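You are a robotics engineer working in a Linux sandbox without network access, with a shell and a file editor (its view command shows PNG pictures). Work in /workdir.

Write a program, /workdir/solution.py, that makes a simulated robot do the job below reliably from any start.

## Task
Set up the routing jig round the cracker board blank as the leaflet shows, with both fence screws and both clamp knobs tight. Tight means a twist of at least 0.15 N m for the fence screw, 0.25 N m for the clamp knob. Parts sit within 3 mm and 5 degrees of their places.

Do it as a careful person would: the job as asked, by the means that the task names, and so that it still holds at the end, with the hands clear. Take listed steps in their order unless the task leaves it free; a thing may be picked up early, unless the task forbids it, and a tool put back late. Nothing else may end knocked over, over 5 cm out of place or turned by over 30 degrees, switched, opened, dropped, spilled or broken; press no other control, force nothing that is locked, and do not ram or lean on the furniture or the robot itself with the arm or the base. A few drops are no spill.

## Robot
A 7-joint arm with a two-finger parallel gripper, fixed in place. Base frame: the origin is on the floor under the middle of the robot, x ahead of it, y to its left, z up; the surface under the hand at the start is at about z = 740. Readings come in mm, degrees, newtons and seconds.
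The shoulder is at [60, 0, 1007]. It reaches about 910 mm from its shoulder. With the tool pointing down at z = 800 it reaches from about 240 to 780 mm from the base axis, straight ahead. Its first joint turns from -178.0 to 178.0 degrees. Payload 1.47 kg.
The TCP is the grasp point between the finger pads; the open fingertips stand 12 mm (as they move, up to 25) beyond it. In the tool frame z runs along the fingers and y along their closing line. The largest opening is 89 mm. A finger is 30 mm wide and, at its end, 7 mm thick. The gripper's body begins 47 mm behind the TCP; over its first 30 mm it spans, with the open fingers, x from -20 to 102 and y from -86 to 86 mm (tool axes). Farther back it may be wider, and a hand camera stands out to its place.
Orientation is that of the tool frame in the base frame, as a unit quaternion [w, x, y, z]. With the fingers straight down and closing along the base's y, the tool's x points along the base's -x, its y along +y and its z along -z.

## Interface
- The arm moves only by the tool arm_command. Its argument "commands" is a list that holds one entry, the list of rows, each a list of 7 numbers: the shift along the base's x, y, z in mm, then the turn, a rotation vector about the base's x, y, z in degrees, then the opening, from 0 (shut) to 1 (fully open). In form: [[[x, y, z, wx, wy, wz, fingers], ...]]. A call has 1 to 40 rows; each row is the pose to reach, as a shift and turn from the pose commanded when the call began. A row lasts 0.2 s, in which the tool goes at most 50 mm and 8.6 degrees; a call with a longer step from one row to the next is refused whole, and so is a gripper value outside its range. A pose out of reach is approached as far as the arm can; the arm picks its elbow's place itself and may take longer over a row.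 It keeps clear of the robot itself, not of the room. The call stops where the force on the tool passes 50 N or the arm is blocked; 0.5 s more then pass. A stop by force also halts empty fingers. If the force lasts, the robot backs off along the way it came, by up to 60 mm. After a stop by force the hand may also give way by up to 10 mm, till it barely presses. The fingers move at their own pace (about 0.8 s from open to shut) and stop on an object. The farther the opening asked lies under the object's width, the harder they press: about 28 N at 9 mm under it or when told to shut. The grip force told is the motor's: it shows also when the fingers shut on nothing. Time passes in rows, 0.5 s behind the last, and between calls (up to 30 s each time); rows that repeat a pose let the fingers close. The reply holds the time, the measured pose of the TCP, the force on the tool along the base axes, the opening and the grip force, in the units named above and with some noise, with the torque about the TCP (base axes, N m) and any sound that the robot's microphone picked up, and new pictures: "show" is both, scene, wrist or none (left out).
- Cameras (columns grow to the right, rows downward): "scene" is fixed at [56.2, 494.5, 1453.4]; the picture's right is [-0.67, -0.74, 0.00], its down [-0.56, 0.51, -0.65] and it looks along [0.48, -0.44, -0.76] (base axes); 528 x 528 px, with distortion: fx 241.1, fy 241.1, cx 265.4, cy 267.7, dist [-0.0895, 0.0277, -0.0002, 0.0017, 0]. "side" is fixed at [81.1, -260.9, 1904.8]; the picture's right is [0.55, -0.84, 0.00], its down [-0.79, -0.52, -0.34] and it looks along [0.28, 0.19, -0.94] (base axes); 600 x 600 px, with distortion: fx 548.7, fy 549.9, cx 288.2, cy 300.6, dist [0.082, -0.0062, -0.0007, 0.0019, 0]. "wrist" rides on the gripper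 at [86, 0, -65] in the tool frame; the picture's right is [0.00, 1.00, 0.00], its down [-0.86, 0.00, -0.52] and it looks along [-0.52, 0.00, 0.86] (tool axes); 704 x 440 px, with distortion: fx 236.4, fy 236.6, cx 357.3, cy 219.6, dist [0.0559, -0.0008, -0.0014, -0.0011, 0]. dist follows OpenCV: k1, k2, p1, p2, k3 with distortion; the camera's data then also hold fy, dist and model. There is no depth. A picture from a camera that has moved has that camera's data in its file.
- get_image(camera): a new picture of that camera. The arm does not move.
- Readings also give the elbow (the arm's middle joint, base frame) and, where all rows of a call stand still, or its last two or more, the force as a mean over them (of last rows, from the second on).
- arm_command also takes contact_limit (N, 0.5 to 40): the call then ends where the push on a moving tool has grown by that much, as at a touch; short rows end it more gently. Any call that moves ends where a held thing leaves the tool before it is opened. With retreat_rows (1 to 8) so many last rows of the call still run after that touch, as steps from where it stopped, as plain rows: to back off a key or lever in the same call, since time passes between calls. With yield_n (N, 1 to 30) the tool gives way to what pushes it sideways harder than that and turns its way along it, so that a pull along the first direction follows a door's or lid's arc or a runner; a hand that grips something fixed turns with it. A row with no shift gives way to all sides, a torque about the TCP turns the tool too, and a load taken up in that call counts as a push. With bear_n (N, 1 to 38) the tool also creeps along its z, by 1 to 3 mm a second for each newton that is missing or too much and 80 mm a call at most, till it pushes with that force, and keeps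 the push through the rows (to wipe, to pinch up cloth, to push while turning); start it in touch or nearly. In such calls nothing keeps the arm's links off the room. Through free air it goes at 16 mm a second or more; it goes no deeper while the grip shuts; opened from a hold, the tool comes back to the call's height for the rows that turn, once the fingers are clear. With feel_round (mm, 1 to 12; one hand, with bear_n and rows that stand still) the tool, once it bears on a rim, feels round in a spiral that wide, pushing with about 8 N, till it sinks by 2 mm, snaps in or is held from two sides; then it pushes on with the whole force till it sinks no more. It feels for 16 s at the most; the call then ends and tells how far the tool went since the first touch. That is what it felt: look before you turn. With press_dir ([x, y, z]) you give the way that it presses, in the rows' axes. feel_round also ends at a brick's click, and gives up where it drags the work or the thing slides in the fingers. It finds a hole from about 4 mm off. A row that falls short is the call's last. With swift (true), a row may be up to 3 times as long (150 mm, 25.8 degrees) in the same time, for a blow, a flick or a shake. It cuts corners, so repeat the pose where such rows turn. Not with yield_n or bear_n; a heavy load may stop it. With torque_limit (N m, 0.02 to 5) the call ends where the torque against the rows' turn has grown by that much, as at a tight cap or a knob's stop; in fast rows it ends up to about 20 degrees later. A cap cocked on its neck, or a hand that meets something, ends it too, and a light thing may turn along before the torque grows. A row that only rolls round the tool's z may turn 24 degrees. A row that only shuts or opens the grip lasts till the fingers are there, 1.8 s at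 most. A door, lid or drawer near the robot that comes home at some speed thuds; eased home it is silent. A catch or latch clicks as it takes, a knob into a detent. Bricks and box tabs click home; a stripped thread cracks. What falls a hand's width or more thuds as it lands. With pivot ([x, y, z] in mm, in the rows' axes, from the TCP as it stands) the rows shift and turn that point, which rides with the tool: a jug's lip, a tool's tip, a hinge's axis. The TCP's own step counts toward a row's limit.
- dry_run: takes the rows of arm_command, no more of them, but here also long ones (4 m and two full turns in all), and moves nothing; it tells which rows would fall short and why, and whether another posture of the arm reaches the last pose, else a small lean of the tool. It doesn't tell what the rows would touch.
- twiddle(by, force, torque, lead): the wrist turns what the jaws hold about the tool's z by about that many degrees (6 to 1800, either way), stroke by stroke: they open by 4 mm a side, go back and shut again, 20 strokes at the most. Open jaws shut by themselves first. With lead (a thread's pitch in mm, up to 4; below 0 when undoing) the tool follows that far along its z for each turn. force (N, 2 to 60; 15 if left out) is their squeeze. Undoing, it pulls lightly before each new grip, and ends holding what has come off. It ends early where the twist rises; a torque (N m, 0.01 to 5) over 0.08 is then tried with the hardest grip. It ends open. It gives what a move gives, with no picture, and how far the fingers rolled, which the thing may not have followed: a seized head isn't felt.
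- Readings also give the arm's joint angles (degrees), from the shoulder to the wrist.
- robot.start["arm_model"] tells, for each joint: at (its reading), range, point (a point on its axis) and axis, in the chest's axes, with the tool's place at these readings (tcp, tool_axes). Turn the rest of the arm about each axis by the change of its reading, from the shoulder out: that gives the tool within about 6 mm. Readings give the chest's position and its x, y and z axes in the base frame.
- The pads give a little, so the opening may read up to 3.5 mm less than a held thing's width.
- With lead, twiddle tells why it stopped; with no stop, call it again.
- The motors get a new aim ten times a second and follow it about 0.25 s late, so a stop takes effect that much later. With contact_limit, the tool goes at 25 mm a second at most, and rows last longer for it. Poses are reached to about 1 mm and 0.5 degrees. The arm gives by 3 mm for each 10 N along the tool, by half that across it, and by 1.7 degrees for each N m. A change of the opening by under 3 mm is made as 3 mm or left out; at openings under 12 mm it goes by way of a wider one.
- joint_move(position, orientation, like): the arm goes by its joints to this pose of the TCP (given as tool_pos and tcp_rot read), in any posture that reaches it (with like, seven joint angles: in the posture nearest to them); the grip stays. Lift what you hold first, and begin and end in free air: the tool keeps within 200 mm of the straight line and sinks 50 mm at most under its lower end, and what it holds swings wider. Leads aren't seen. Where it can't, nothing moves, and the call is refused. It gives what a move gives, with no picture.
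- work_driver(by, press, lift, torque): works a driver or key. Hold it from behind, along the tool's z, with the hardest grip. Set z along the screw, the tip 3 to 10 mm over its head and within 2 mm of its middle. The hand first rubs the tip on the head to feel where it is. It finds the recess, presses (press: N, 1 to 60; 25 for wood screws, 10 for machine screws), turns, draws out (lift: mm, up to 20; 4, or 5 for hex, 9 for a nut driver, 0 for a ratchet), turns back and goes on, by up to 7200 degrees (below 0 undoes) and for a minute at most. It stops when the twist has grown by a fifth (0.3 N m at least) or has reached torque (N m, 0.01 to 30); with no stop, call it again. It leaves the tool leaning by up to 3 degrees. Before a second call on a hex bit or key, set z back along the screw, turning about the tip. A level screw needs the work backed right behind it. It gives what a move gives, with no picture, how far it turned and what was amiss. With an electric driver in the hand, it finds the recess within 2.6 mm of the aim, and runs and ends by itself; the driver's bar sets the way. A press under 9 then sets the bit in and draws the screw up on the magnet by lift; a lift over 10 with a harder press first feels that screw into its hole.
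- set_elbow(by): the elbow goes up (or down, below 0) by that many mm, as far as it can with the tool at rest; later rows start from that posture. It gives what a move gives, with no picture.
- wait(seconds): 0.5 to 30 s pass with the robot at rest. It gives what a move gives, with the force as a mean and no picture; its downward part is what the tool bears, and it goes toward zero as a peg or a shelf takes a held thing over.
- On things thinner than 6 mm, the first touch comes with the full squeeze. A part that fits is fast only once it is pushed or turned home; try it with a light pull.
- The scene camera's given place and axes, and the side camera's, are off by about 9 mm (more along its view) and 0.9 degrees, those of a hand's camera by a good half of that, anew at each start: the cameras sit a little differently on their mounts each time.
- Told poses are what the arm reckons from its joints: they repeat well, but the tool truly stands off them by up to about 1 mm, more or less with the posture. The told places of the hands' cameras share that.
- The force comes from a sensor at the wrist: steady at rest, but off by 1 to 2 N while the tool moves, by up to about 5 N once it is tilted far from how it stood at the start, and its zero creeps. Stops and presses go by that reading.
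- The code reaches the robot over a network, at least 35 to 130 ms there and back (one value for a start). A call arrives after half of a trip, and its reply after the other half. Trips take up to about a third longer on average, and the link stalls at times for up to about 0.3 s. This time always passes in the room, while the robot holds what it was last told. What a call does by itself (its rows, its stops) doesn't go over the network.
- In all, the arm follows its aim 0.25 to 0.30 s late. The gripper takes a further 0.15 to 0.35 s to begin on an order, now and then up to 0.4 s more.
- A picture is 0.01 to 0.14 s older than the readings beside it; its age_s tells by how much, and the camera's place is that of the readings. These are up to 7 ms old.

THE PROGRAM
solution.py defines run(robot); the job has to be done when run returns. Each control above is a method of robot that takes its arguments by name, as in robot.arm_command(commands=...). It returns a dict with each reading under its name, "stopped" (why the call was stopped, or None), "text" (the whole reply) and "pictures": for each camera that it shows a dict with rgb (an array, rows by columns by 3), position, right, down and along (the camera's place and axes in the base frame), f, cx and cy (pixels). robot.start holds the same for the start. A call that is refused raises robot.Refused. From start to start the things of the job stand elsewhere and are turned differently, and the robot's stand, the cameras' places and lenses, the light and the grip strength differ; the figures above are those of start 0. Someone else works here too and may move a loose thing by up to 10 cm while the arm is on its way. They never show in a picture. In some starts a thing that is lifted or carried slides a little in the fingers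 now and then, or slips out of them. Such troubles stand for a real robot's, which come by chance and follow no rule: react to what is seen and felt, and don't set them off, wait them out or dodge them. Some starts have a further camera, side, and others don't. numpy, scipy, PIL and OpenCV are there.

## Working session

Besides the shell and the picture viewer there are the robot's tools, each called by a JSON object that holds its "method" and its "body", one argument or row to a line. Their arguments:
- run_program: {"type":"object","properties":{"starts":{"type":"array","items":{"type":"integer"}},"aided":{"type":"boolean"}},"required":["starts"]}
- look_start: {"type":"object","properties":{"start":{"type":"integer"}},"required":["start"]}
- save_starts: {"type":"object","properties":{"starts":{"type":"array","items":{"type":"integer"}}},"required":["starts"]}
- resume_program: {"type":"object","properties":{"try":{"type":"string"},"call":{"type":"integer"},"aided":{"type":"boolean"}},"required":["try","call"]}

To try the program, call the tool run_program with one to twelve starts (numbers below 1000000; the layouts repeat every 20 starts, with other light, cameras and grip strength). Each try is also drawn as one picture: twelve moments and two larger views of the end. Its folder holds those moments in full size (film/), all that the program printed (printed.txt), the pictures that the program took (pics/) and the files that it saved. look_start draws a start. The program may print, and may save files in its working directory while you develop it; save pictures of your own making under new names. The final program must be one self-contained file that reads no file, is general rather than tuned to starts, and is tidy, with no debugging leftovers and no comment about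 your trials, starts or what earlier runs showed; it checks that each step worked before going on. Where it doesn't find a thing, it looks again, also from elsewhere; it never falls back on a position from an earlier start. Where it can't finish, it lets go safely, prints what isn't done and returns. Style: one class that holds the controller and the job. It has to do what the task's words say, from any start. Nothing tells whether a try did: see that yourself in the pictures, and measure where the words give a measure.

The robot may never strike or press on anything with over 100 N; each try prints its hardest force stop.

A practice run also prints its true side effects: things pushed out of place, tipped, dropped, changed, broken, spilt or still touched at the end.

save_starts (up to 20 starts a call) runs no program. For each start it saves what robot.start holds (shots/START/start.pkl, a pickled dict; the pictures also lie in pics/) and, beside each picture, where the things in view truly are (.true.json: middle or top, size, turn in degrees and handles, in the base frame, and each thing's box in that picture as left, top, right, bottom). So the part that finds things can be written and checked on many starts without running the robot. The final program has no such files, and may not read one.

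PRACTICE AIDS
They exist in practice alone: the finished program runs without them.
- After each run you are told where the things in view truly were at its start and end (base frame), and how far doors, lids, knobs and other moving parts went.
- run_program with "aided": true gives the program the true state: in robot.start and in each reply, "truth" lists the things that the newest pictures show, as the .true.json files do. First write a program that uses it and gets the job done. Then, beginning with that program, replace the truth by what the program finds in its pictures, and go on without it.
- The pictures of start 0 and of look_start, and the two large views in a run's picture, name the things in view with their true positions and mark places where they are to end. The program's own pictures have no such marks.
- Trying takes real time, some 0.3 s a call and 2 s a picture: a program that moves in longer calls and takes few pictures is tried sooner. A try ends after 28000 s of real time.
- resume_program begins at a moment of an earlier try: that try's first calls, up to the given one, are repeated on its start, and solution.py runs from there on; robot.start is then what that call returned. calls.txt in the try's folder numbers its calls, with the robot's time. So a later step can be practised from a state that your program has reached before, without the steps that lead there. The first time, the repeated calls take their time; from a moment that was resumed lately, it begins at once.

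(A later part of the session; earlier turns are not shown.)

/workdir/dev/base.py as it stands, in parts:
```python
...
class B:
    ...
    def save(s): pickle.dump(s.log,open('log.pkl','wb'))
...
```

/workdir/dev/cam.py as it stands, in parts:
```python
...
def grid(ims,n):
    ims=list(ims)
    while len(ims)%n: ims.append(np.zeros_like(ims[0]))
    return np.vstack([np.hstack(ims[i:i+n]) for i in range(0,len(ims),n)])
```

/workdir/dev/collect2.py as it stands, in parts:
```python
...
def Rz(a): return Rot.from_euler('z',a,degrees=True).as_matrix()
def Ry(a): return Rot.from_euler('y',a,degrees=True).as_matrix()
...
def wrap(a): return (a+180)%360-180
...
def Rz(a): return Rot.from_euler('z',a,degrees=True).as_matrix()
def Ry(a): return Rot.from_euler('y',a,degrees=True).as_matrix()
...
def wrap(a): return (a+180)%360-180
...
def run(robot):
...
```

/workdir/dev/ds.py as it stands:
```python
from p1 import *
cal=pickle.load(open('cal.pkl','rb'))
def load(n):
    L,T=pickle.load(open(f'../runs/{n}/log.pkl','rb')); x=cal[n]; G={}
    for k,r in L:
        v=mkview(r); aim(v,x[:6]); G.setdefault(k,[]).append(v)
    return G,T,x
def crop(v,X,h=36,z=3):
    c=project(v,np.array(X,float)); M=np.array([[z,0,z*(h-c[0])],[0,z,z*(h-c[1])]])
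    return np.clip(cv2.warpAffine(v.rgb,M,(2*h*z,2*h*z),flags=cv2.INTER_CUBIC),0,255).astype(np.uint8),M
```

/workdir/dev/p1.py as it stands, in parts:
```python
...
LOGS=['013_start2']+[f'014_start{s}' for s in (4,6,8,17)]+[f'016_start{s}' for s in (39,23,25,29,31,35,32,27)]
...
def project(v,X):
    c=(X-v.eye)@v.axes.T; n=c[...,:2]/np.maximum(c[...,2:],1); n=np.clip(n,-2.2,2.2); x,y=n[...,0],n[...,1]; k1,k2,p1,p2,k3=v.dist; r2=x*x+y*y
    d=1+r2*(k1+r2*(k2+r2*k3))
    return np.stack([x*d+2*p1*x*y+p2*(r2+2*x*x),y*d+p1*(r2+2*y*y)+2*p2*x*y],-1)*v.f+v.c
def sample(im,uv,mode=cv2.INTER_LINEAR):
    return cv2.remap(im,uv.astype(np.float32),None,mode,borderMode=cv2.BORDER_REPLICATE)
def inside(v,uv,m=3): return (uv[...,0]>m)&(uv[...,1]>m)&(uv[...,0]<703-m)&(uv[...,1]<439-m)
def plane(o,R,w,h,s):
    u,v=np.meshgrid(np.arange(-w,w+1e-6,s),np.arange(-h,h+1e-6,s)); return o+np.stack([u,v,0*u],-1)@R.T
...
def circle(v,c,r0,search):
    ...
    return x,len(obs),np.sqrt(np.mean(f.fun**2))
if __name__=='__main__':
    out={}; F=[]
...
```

View /workdir/pics/a.png

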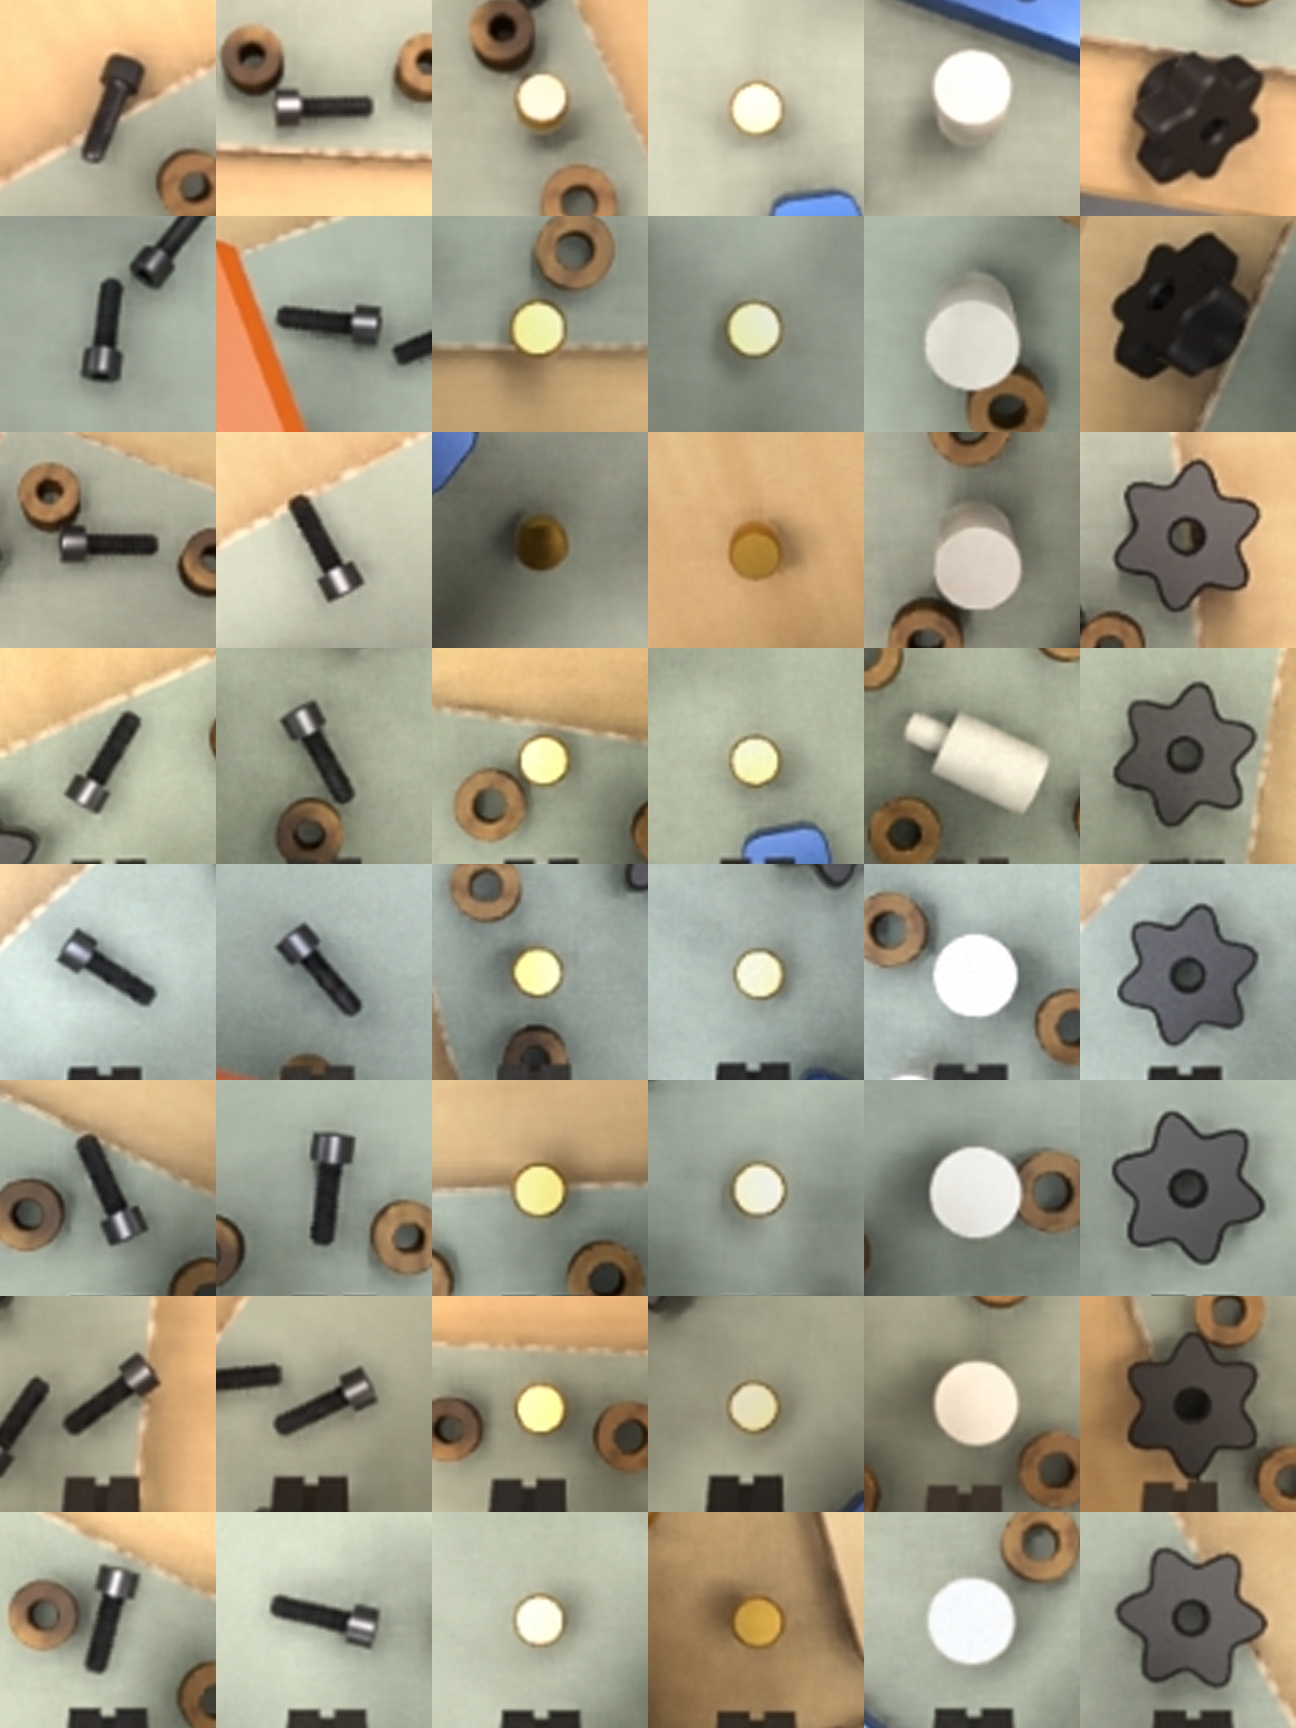

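```bash
cd /workdir/dev; cat > t5.py <<'E'
from ds import *
S={}
rng=np.random.default_rng(0)
for n in LOGS:
    G,T,x=load(n); J=Rz(x[9]); o=x[6:9]
    def col(v,X):
        uv=project(v,np.atleast_2d(X)); ok=inside(v,uv)&(uv[:,1]<250)
        return sample(v.rgb,uv[None])[0][ok]
    ref=[np.median(c,0) for c in [col(v,plane(o,J,120,40,20).reshape(-1,3)) for v in G['cal']] if len(c)]
    ref=np.array(ref); lr=np.log(ref+6); ab=lr[:,[0,2]]-lr[:,1:2]; r=np.median(ab,0); print(n,np.median(ref,0),r,ab.std(0),ref[:,1].min(),ref[:,1].max())
    for t in T:
        k=t['name'].split()[-1]; c=np.array(t['centre'],float); R=Rz(t['yaw']); sz=np.array(t['size'])
        if k in('leaflet','pyramid'): continue
        for g,V in G.items():
            for v in V:
                if g=='find' or np.linalg.norm(v.eye-c)>420: continue
                q=(rng.random((10,3))-.5)
                if k in('screw','peg','post'): P=c+q*[5,5,5]+[0,0,4*(t['tilt']<20)]
                elif k=='knob': P=c+np.c_[12*np.cos(q[:,0]*6.3),12*np.sin(q[:,0]*6.3),0*q[:,0]+7]
                elif k=='template': P=c+(q*[260,10,0]+[0,-45,6])@R.T
                elif k=='key': P=c+(q*[60,12,0]+[0,0,40])@R.T
                elif k=='base': P=o+(q*[400,150,0])@R.T; S.setdefault('table',[]).append((col(v,o+(q*[300,40,0]+[0,-140,-20])@R.T),r,v))
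                elif k=='board':
                    if 'first' in t['name']: continue
                    P=np.r_[c[:2],749]+(q*[280,300,0])@R.T
                else: P=c+(q*sz*.8)@R.T
                S.setdefault(k,[]).append((col(v,P),r,v))
im=np.full((800,1500,3),255,np.uint8)
C=dict(screw=(0,0,0),knob=(120,120,120),peg=(200,170,0),post=(255,0,255),bar=(0,0,255),fence=(255,0,0),blank=(140,70,30),template=(0,200,200),key=(255,130,0),base=(240,220,150),table=(150,100,255),board=(0,170,0))
for k,L in S.items():
    F=np.vstack([np.c_[np.log(c[:,[0,2]]+6)-np.log(c[:,1:2]+6)-r,np.log(c[:,1]+6)-np.log(np.percentile(v.rgb[:260:8,::8,1],60)+6)] for c,r,v in L if len(c)])
    print(k,len(F),np.percentile(F,[5,25,50,75,95],axis=0).T.round(2).tolist())
    for a,b,l in F[rng.permutation(len(F))[:1200]]:
        cv2.circle(im,(int(350+a*300),int(400-b*250)),1,C[k],-1); cv2.circle(im,(int(1300+l*220),int(400-b*250)),1,C[k],-1)
save('../pics/a.png',im)
E
python t5.py
```

```text
013_start2 [245.63 204.69 155.63] [ 0.18 -0.27] [0.04 0.01] 172.32812 237.77734
014_start4 [226.82 192.3  148.87] [ 0.16 -0.25] [0. 0.] 155.21875 215.28662
014_start6 [212.77 185.92 145.45] [ 0.13 -0.24] [0.01 0.01] 156.7832 198.14844
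014_start8 [180.42 154.59 124.76] [ 0.15 -0.21] [0.   0.01] 112.36914 169.9375
014_start17 [220.32 189.22 145.4 ] [ 0.16 -0.26] [0.02 0.02] 132.27979 209.59766
016_start39 [238.29 204.93 158.82] [ 0.14 -0.25] [0.02 0.01] 157.16113 232.03516
016_start23 [242.   210.17 157.64] [ 0.14 -0.28] [0.02 0.01] 170.54688 228.24805
016_start25 [210.5  198.5  170.34] [ 0.06 -0.15] [0.01 0.01] 148.83594 211.97363
016_start29 [234.84 211.84 176.42] [ 0.1  -0.18] [0.01 0.01] 187.10645 234.9707
016_start31 [253.94 204.44 151.2 ] [ 0.21 -0.3 ] [0.03 0.01] 170.55469 220.2998
016_start35 [220.72 193.93 153.7 ] [ 0.12 -0.22] [0.01 0.01] 163.18164 217.78516
016_start32 [217.39 190.62 148.9 ] [ 0.13 -0.24] [0.01 0.01] 150.08398 216.91992
016_start27 [240.36 196.94 143.62] [ 0.19 -0.3 ] [0.03 0.01] 163.55908 224.6875
table 863 [[0.03, 0.04, 0.05, 0.06, 0.08], [-0.12, -0.1, -0.09, -0.08, -0.06], [-0.37, -0.12, -0.05, -0.01, 0.05]]
base 1052 [[-0.07, -0.02, -0.0, 0.01, 0.04], [-0.05, -0.02, -0.0, 0.01, 0.02], [-0.27, 0.01, 0.08, 0.12, 0.21]]
fence 819 [[0.6, 0.69, 0.72, 0.75, 0.79], [-0.16, -0.11, -0.09, -0.05, 0.02], [-1.07, -0.7, -0.57, -0.43, -0.23]]
peg 6036 [[-0.16, -0.03, 0.09, 0.16, 0.27], [-0.91, -0.72, -0.57, -0.37, 0.14], [-0.75, -0.61, -0.31, 0.17, 0.42]]
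blank 884 [[0.19, 0.21, 0.23, 0.25, 0.27], [-0.13, -0.11, -0.1, -0.08, -0.04], [-0.47, -0.33, -0.21, -0.1, 0.04]]
template 903 [[0.05, 0.06, 0.08, 0.09, 0.11], [-0.13, -0.11, -0.09, -0.07, -0.02], [-0.38, -0.04, 0.06, 0.19, 0.31]]
post 3903 [[-0.19, -0.14, -0.12, -0.11, -0.08], [0.14, 0.16, 0.19, 0.23, 0.26], [-0.15, 0.04, 0.22, 0.29, 0.38]]
bar 4253 [[-0.57, -0.52, -0.47, -0.41, -0.32], [0.31, 0.6, 0.7, 0.74, 0.77], [-1.04, -0.74, -0.5, -0.15, 0.18]]
screw 4307 [[-0.18, -0.15, -0.13, -0.1, 0.25], [-0.24, 0.18, 0.22, 0.25, 0.27], [-1.66, -1.46, -1.26, -1.0, -0.28]]
knob 4227 [[-0.13, -0.11, -0.1, -0.09, -0.06], [0.19, 0.22, 0.23, 0.23, 0.25], [-1.33, -1.08, -0.88, -0.69, -0.47]]
board 2120 [[-0.42, -0.19, -0.18, -0.17, 0.12], [-0.18, 0.14, 0.14, 0.15, 0.63], [-0.95, -0.2, -0.03, 0.05, 0.18]]
key 1672 [[0.22, 0.31, 0.4, 0.52, 0.61], [-0.77, -0.56, -0.35, -0.23, -0.12], [-0.53, -0.38, -0.26, -0.2, -0.12]]
```

View /workdir/pics/a.png

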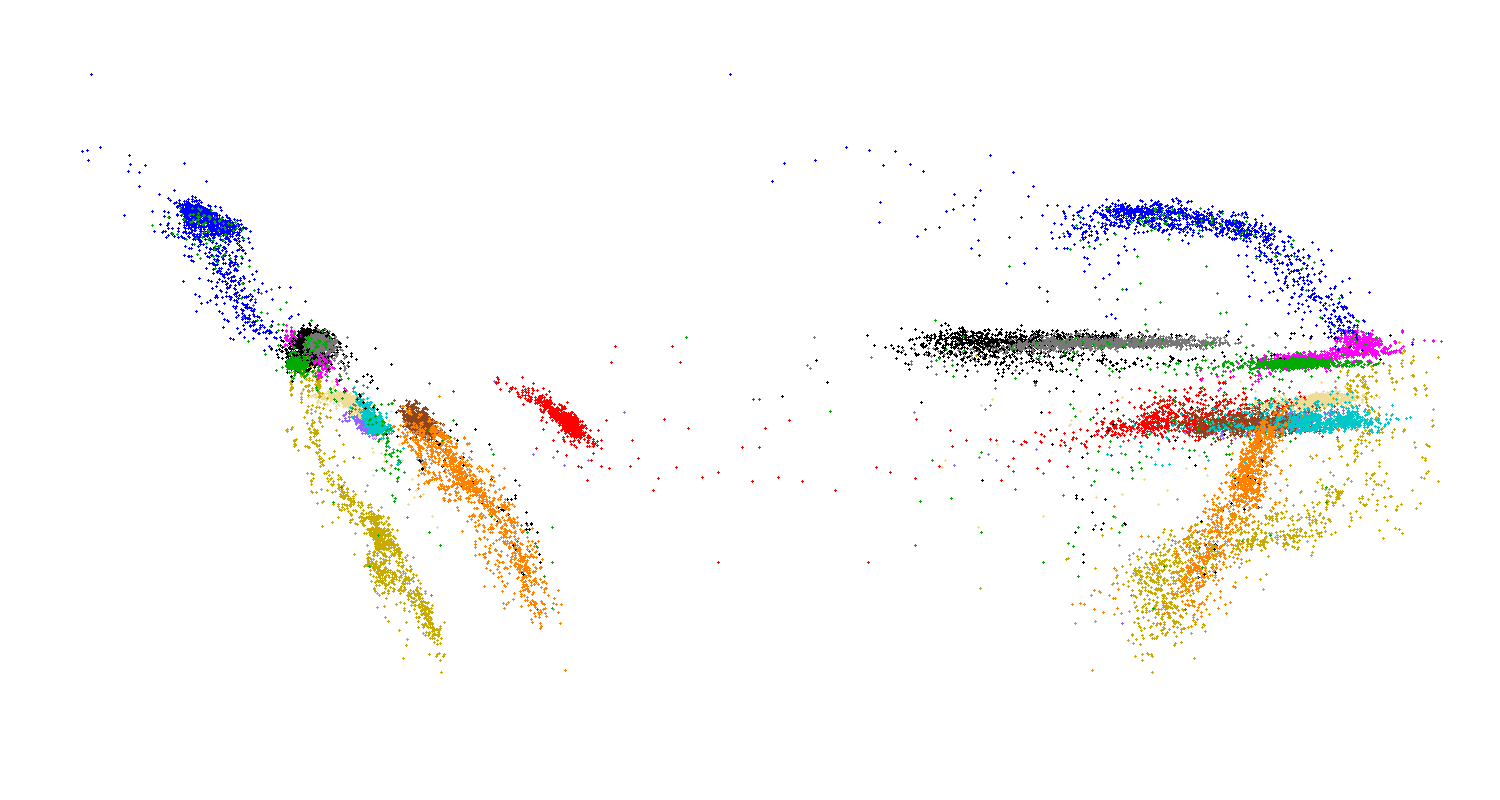

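```bash
cd /workdir/dev; cat > p2.py <<'E'
from ds import *
from functools import lru_cache
import time
def disc(r,x=0,y=0): return (x,y,r,r,r,0)
def slab(a,b,r=0,x=0,y=0): return (x,y,a/2,b/2,r,0)
SHAPES={
 'screw':[(9,17,disc(6.5)),(-17,9,disc(4))],
 'peg':[(-1,14,disc(8)),(-14,-1,disc(5))],
 'post':[(-9.5,22.5,disc(11)),(-22.5,-9.5,disc(5))],
 'knob':[(-3,13,(0,0,19,19,19,3.3),disc(4.8)),(-13,-3,disc(11),disc(4))],
 'bar':[(-8,8,slab(104,28,5),disc(5))],
 'fence':[(-10,10,slab(210,52,2),disc(4.5,-85,-12),disc(4.5,85,-12),disc(4.5,-45,14),disc(4.5,45,14))],
 'blank':[(-10,10,slab(280,64,1))],
 'template':[(-6,6,slab(280,113,5),slab(220,44,14,0,-5.5),disc(4.5,-85,41),disc(4.5,85,41))],
 'socket':[(-6.5,6.5,disc(11.5),disc(5))],
 'key':[(-9,9,slab(76,20,4))],
}
def flat(s,x,y):
    u,v=abs(x-s[0])-s[2]+s[4],abs(y-s[1])-s[3]+s[4]
    d=np.hypot(np.maximum(u,0),np.maximum(v,0))+np.minimum(np.maximum(u,v),0)-s[4]
    return d-s[5]*np.cos(6*np.arctan2(y,x)) if s[5] else d
def section(L,x,y):
    d=flat(L[2],x,y)
    for h in L[3:]: d=np.maximum(d,-flat(h,x,y))
    return d
def distance(t,X):
    q=(X-t.p)@t.R; out=np.inf
    for L in SHAPES[t.kind]:
        a=section(L,q[...,0],q[...,1]); b=np.maximum(L[0]-q[...,2],q[...,2]-L[1])
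        out=np.minimum(out,np.hypot(np.maximum(a,0),np.maximum(b,0))+np.minimum(np.maximum(a,b),0))
    return out
@lru_cache(None)
def edges(kind):
    rows=[]
    for L in SHAPES[kind]:
        for i,s in enumerate(L[2:]):
            step=np.clip(s[2]/25,1.,3.)
            a=np.linspace(0,2*np.pi,4000); e=np.exp(1j*a); r=np.full(4000,s[2]+s[3]+5.); lo=0*r; c=complex(s[0],s[1])
            for _ in range(18):
                m=(lo+r)/2; q=c+m*e; out=flat(s,q.real,q.imag)>0; r=np.where(out,m,r); lo=np.where(out,lo,m)
            q=c+r*e; run=np.r_[0,np.cumsum(abs(np.diff(q)))]; n=int(run[-1]/step)
            at=lambda k:np.interp((np.arange(n)+k)*run[-1]/n,run,q,period=run[-1])
            q=at(0); nor=lambda k:(-1j if i==0 else 1j)*(at(k+.2)-at(k-.2))/abs(at(k+.2)-at(k-.2))
            v3=lambda w,z=0:np.c_[w.real,w.imag,np.full(n,z)]; up=v3(0*q,1)
            for z,sg in((L[0],-1),(L[1],1)): rows.append(np.c_[v3(q,z),v3(1j*nor(0)),sg*up,v3(nor(0)),np.ones(n),np.full(n,i)])
            if i==0:
                for z in np.arange(L[0]+1,L[1]-.5,step): rows.append(np.c_[v3(q,z),up,v3(nor(-.5)),v3(nor(.5)),np.zeros(n),np.zeros(n)])
    E=np.vstack(rows); me=NS(kind=kind,p=np.zeros(3),R=np.eye(3))
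    return E[distance(me,E[:,:3]+.3*(E[:,6:9]+E[:,9:12]))>.2]
def soft(x,a,b): return np.clip((x-a)/(b-a),0,1)
def tints(v,ref):
    g=np.log(cv2.GaussianBlur(v.rgb,(0,0),.7)+6); a=g[...,0]-g[...,1]-ref[0]; b=g[...,2]-g[...,1]-ref[1]
    green=soft(np.hypot(a+.18,b-.14),.08,.04); wood=soft(np.hypot(a-.05,b+.07),.15,.09)
    w=np.maximum(green,wood)+1e-3; blur=lambda m:cv2.resize(cv2.GaussianBlur(cv2.resize(m,None,fx=.25,fy=.25,interpolation=cv2.INTER_AREA),(0,0),7),m.shape[::-1])
    l=g[...,1]-blur(g[...,1]*w)/blur(w); grey=soft(np.hypot(a+.12,b-.22),.24,.14)
    T=dict(dark=grey*soft(l,-.3,-.55),white=grey*soft(l,-.4,-.2)*np.maximum(soft(a+b,-.01,.05),soft(l,.12,.25))*soft(a,-.24,-.19),
      blue=soft(b-a,.45,.62),red=soft(a+.6*b,.42,.52),
      brass=np.maximum(soft(b+1.2*a,-.15,-.3),soft(l,.1,.25)*soft(b+2*a,-.15,-.25)*soft(b,.12,.05))*soft(a,.45,.35),
      beech=soft(np.hypot(a-.23,b+.1),.13,.07),ply=wood*soft(l,-.3,-.1),green=green,
      brown=soft(np.hypot(a-.17,b+.2),.25,.15)*soft(l,-.05,-.25),
      orange=soft(a+.2*b,.16,.24)*soft(a+.6*b,.45,.35)*soft(b,-.12,-.2)*soft(l,-.7,-.5))
    v.tint={k:m.astype(np.float32) for k,m in T.items()}
TINT=dict(screw='dark',knob='dark',peg='brass',post='white',bar='blue',fence='red',blank='beech',template='ply',socket='brown',key='orange')
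def reference(V,o,J):
    C=[]
    for v in V:
        uv=project(v,plane(o,J,130,40,10)); C.append(sample(v.rgb,uv)[inside(v,uv)&(uv[...,1]<250)])
    C=np.vstack(C); C=np.log(C[C[:,0]<=max(235,np.percentile(C[:,0],10))]+6)
    return np.median(C[:,[0,2]]-C[:,1:2],0)
if __name__=='__main__':
    ims=[]
    col=dict(dark=(0,0,0),white=(255,255,255),blue=(0,0,255),red=(255,0,0),brass=(255,255,0),beech=(255,0,255),ply=(0,200,200),green=(0,150,0),brown=(110,60,20),orange=(255,130,0))
    for n in sys.argv[1:]:
        n=[k for k in LOGS if k.endswith('start'+n)][0]; G,T,x=load(n); ref=reference(G['cal'],x[6:9],Rz(x[9]))
        for v in (G['survey'][0],G['survey'][4]):
            tints(v,ref); S=np.stack([v.tint[k] for k in col]); im=np.array(list(col.values()))[S.argmax(0)]*S.max(0)[...,None]+128*(1-S.max(0)[...,None])
            ims.append(im[:330].astype(np.uint8))
    save('../pics/a.png',grid(ims,2))
E
python p2.py 8 25 31 35
```

```text
(no output)
```

View /workdir/pics/a.png

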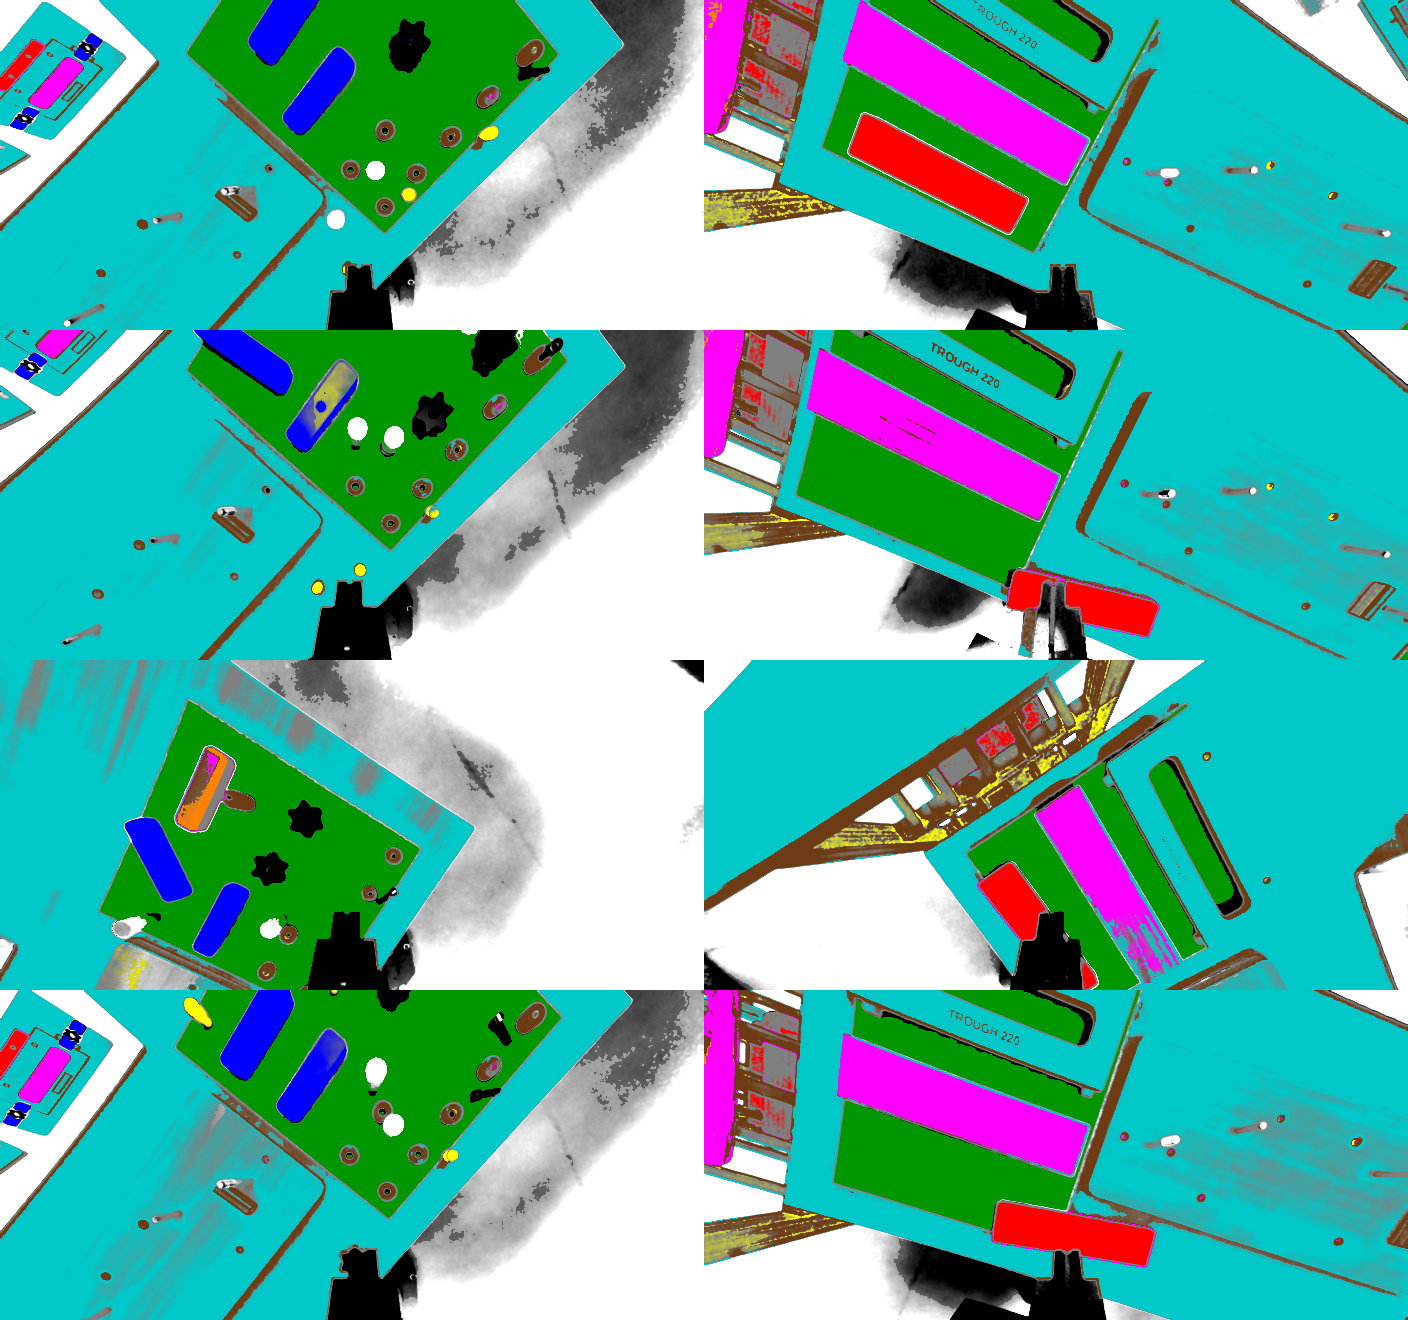

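```bash
cd /workdir/dev; cat > p3.py <<'E'
from p2 import *
import itertools
def tipz(w): return -30+np.sqrt(55**2-(w/2-8.5)**2)
def fingers(w):
    t,h=tipz(w),w/2; B=[]
    for s in(1,-1):
        for x,y0,y1,z0,z1 in((15,h,h+8,t-20,t),(15,h,h+16,t-40,t-20),(18,h,h+33,t-67,t-40),(20,0,h+42,-95,-44)):
            B.append(((-x,x),(s*y0,s*y1),(z0,z1)))
    return B
def prep(v,ref):
    tints(v,ref); m=np.full(v.rgb.shape[:2],255,np.uint8)
    for b in fingers(v.width):
        X=v.p+np.array(list(itertools.product(*b)))@v.R.T
        cv2.fillConvexPoly(m,cv2.convexHull(project(v,X).round().astype(np.int32)),0)
    m[[0,-1]]=0; m[:,[0,-1]]=0; v.open=(cv2.erode(m,np.ones((5,5)))>0).astype(np.float32); v.sm=cv2.GaussianBlur(v.rgb,(0,0),.6)
def Rx(a): return Rot.from_euler('x',a,degrees=True).as_matrix()
RESTS=dict(screw=[(0,360,0,13),(83,15,0,0)],peg=[(0,360,0,7),(180,360,0,7),(90,20,0,0)],post=[(0,360,0,7),(180,360,0,7),(90,15,0,0)],
  knob=[(0,10,60,5),(180,10,60,5),(55,15,0,2)],bar=[(0,6,180,0)],fence=[(0,3,0,0)],blank=[(0,3,180,0)],template=[(0,3,0,0)],socket=[(0,360,0,3)],key=[(0,10,180,0)])
@lru_cache(None)
def solid(kind):
    S=SHAPES[kind]; a=max(L[2][2]+L[2][5] for L in S); b=max(L[2][3]+L[2][5] for L in S); st=np.clip(a/30,1,3)
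    G=np.mgrid[-a:a+.1:st,-b:b+.1:st,S[-1][0]+.01:S[0][1]:st].reshape(3,-1).T
    return G[distance(NS(kind=kind,p=np.zeros(3),R=np.eye(3)),G)<=0]
@lru_cache(None)
def stencils(kind,cell):
    out=[]
    for tilt,step,sym,hz in RESTS[kind]:
        R0=Ry(tilt); P=solid(kind)@R0.T; n=int(np.linalg.norm(P[:,:2],axis=1).max()/cell)+6
        for yaw in np.arange(0,sym or 360,step):
            Q=(P@Rz(yaw).T)[:,:2]/cell+n; m=np.zeros((2*n+1,)*2,np.float32); m[Q[:,1].round().astype(int),Q[:,0].round().astype(int)]=1
            m=cv2.morphologyEx(m,cv2.MORPH_CLOSE,np.ones((2,2))) if 0 else m
            ring=cv2.dilate(m,cv2.getStructuringElement(cv2.MORPH_ELLIPSE,(7,7)))-m
            out.append((Rz(yaw)@R0,-P[:,2].min(),hz*R0[2,2],m/m.sum()-.8*ring/ring.sum()))
    return out
def ortho(V,key,G):
    s=0;n=0
    for v in V:
        uv=project(v,G); w=sample(v.open,uv)*soft(np.linalg.norm(G-v.eye,axis=-1),650,350); s=s+w*sample(v.tint[key],uv); n=n+w
    return (s/np.maximum(n,1)).astype(np.float32)
def propose(kind,V,o,J,w,h,floors,k):
    cell=1.5 if kind in('screw','peg','post','knob','socket') else 3
    S=stencils(kind,cell); G=plane(o*[1,1,0],J,w,h,cell); maps={}; best=np.full(G.shape[:2],-1.,np.float32); arg=np.zeros(G.shape[:2]+(2,),int)
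    for i,(R,lift,hz,ker) in enumerate(S):
        for j,f in enumerate(floors):
            z=3*round((f+lift+hz)/3)
            if z not in maps: maps[z]=ortho(V,TINT[kind],G+[0,0,z])
            r=cv2.filter2D(maps[z],-1,ker,borderType=cv2.BORDER_CONSTANT); m=r>best; best[m]=r[m]; arg[m]=i,j
    pk=np.argwhere((best==ndi.maximum_filter(best,7))&(best>.25)); pk=pk[np.argsort(-best[tuple(pk.T)])][:k]
    return [NS(kind=kind,p=G[a,b]+[0,0,floors[arg[a,b,1]]+S[arg[a,b,0]][1]],R=J@S[arg[a,b,0]][0],score=best[a,b]) for a,b in pk]
RAY=np.array([1.,2,3.5,5.5,8,11,15,20,26,33,42,54,70])
def visible(t,v,others):
    E=edges(t.kind); X=t.p+E[:,:3]@t.R.T; d=v.eye-X; d/=np.linalg.norm(d,axis=1,keepdims=True); dl=d@t.R
    fa,fb=(E[:,6:9]*dl).sum(1)>0,(E[:,9:12]*dl).sum(1)>0
    k=np.nonzero((fa!=fb)|(fa&(E[:,12]>0)))[0]
    k=k[sample(v.open,project(v,X[k])[None])[0]>.99] if len(k) else k
    P=X[k,None]+d[k,None]*RAY[:,None]; ok=distance(t,P).min(1)>-.25
    for o in others: ok&=distance(o,P).min(1)>-.25
    k=k[ok]; return E[k],(fa!=fb)[k]
def probe(t,v,E,sil,reach):
    X=t.p+E[:,:3]@t.R.T; d=v.eye-X; dist=np.linalg.norm(d,axis=1); px=dist/v.f[0]
    g=np.cross(d,E[:,3:6]@t.R.T); g/=np.linalg.norm(g,axis=1,keepdims=True)+1e-9
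    g*=np.sign((g*((E[:,6:9]+E[:,9:12])@t.R.T)).sum(1)+1e-9)[:,None]
    n=int(2*reach/px.mean())+5; s=np.arange(-n,n+1)*.5
    u0=project(v,X); du=project(v,X+g*px[:,None])-u0; uv=u0[:,None]+du[:,None]*s[:,None]
    C=sample(v.sm,uv,cv2.INTER_CUBIC); P=sample(v.tint[TINT[t.kind]],uv)
    st=np.linalg.norm(C[:,4:-2]-C[:,2:-4],axis=2)/(C[:,3:-3].mean(2)+60); dp=P[:,:-6]-P[:,6:]; s=s[3:-3]
    pk=(st[:,1:-1]>=st[:,:-2])&(st[:,1:-1]>st[:,2:])
    q=np.sqrt(st)*np.where((sil&(E[:,13]==0))[:,None],np.clip(.4+dp,.05,1),.5)*np.exp(-.5*(s*px[:,None]/reach)**2)
    j=(q[:,1:-1]*pk).argmax(1)+1; i=np.arange(len(j)); a,b,c=st[i,j-1],st[i,j],st[i,j+1]
    r=(s[j]+.25*np.clip((a-c)/np.minimum(a-2*b+c,-1e-6),-1,1))*px
    return X,g,r,soft(b,.015,.06)*pk[i,j-1],px
def refine(t,V,others=(),reaches=(5,4,3,2,1.5,1.2),prior=(8,12),stiff=None):
    t=NS(**vars(t)); p0,R0=t.p,t.R; W=np.diag(1/np.r_[[prior[0]]*3,[np.radians(prior[1])]*3]**2) if stiff is None else stiff
    for it,reach in enumerate(reaches):
        if it%2==0: seen=[(v,*visible(t,v,others)) for v in V]; seen=[s for s in seen if len(s[1])>5]
        if not seen: t.score=0; return t
        X,g,r,w,px=[np.concatenate(c) for c in zip(*[probe(t,*s,reach) for s in seen])]
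        A=np.c_[g,np.cross(X-t.p,g)]; off=np.r_[t.p-p0,Rot.from_matrix(t.R@R0.T).as_rotvec()]; x=np.zeros(6)
        for _ in range(4):
            k=w/px**2/(1+((r-A@x)/(.35*reach))**2)
            x=np.linalg.solve(A.T@(A*k[:,None])+W,A.T@(k*r)-W@off)
        t.p=t.p+x[:3]; t.R=Rot.from_rotvec(x[3:]).as_matrix()@t.R
    sil=np.concatenate([s[2] for s in seen]); e=r-A@x
    t.edge=np.mean((w*np.exp(-(e/(.4+.6*px))**2))[sil])
    P=t.p+solid(t.kind)[::37]@t.R.T; uv=[project(v,P)[None] for v in V]
    t.fill=sum((sample(v.tint[TINT[t.kind]],u)*sample(v.open,u)).sum() for v,u in zip(V,uv))/(sum(sample(v.open,u).sum() for v,u in zip(V,uv))+1)
    t.score=t.edge*np.sqrt(t.fill); t.res=(np.vstack([s[1] for s in seen]),e,w,sil,g@t.R)
    return t
def draw(t,v,h,z,others=()):
    im,M=crop(v,t.p,h,z); E,sil=visible(t,v,others)
    for u,s in zip(project(v,t.p+E[:,:3]@t.R.T)@M[:,:2].T+M[:,2],sil): cv2.circle(im,(int(round(u[0])),int(round(u[1]))),0,(0,255,0) if s else (255,0,255),-1)
    return im
if __name__=='__main__':
    ims=[]; out=[]
    for n in LOGS[int(sys.argv[2])::int(sys.argv[3])]:
        G,T,x=load(n); J=Rz(x[9]); ref=reference(G['cal'],x[6:9],J)
        for k,V in G.items():
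            if not k.startswith('close'): continue
            kind=k[:k.index('[')].split()[-1]; c=np.array(eval(k[k.index('['):]))
            if kind not in sys.argv[1]: continue
            for v in V: prep(v,ref)
            t0=time.time(); w=45 if kind in 'screw peg post knob' else 90 if kind=='bar' else 180
            H=propose(kind,V,c+[3,-4,0],J,w,w,[740,745,749,755,761],3); t1=time.time()
            F=sorted([refine(h,V) for h in H],key=lambda t:-t.score+(np.linalg.norm(t.p-c)>15))
            if not F: print(n,k,'none'); continue
            t=F[0]; tt=[a for a in T if a['centre']==list(c)][0]; out.append((n,k,t))
            print(n[9:],kind,'prop',round(H[0].score,2),'err',(t.p-c).round(1),'tilt',round(np.degrees(np.arccos(t.R[2,2]))),tt['tilt'],'yaw',round(wrap(np.degrees(np.arctan2(t.R[1,0],t.R[0,0]))-tt['yaw']),1) if w>45 else '','edge %.2f fill %.2f'%(t.edge,t.fill),np.round([f.score for f in F[1:]],2),'%.1f %.1f'%(t1-t0,time.time()-t1))
            ims.append(draw(t,V[-1],*((36,3) if w==45 else (72,2) if w==90 else (170,2))))
    save('../pics/a.png',grid(ims[:48],6 if w==45 else 4 if w==90 else 2)); pickle.dump(out,open('fit.pkl','wb'))
E
python p3.py "screw peg post knob" 0 3
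```

```text
Traceback (most recent call last):
  File "/workdir/dev/p3.py", line 104, in <module>
    F=sorted([refine(h,V) for h in H],key=lambda t:-t.score+(np.linalg.norm(t.p-c)>15))
              ~~~~~~^^^^^
  File "/workdir/dev/p3.py", line 75, in refine
    if it%2==0: seen=[(v,*visible(t,v,others)) for v in V]; seen=[s for s in seen if len(s[1])>5]
                          ~~~~~~~^^^^^^^^^^^^
  File "/workdir/dev/p3.py", line 52, in visible
    E=edges(t.kind); X=t.p+E[:,:3]@t.R.T; d=v.eye-X; d/=np.linalg.norm(d,axis=1,keepdims=True); dl=d@t.R
  File "/workdir/dev/p2.py", line 45, in edges
    for z,sg in((L[0],-1),(L[1],1)): rows.append(np.c_[v3(q,z),v3(1j*nor(0)),sg*up,v3(nor(0)),np.ones(n),np.full(n,i)])
                                                                     ~~~^^^
  File "/workdir/dev/p2.py", line 43, in <lambda>
    q=at(0); nor=lambda k:(-1j if i==0 else 1j)*(at(k+.2)-at(k-.2))/abs(at(k+.2)-at(k-.2))
                                                 ~~^^^^^^
  File "/workdir/dev/p2.py", line 42, in <lambda>
    at=lambda k:np.interp((np.arange(n)+k)*run[-1]/n,run,q,period=run[-1])
                ~~~~~~~~~^^^^^^^^^^^^^^^^^^^^^^^^^^^^^^^^^^^^^^^^^^^^^^^^^
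ValueError: fp and xp are not of the same length
```

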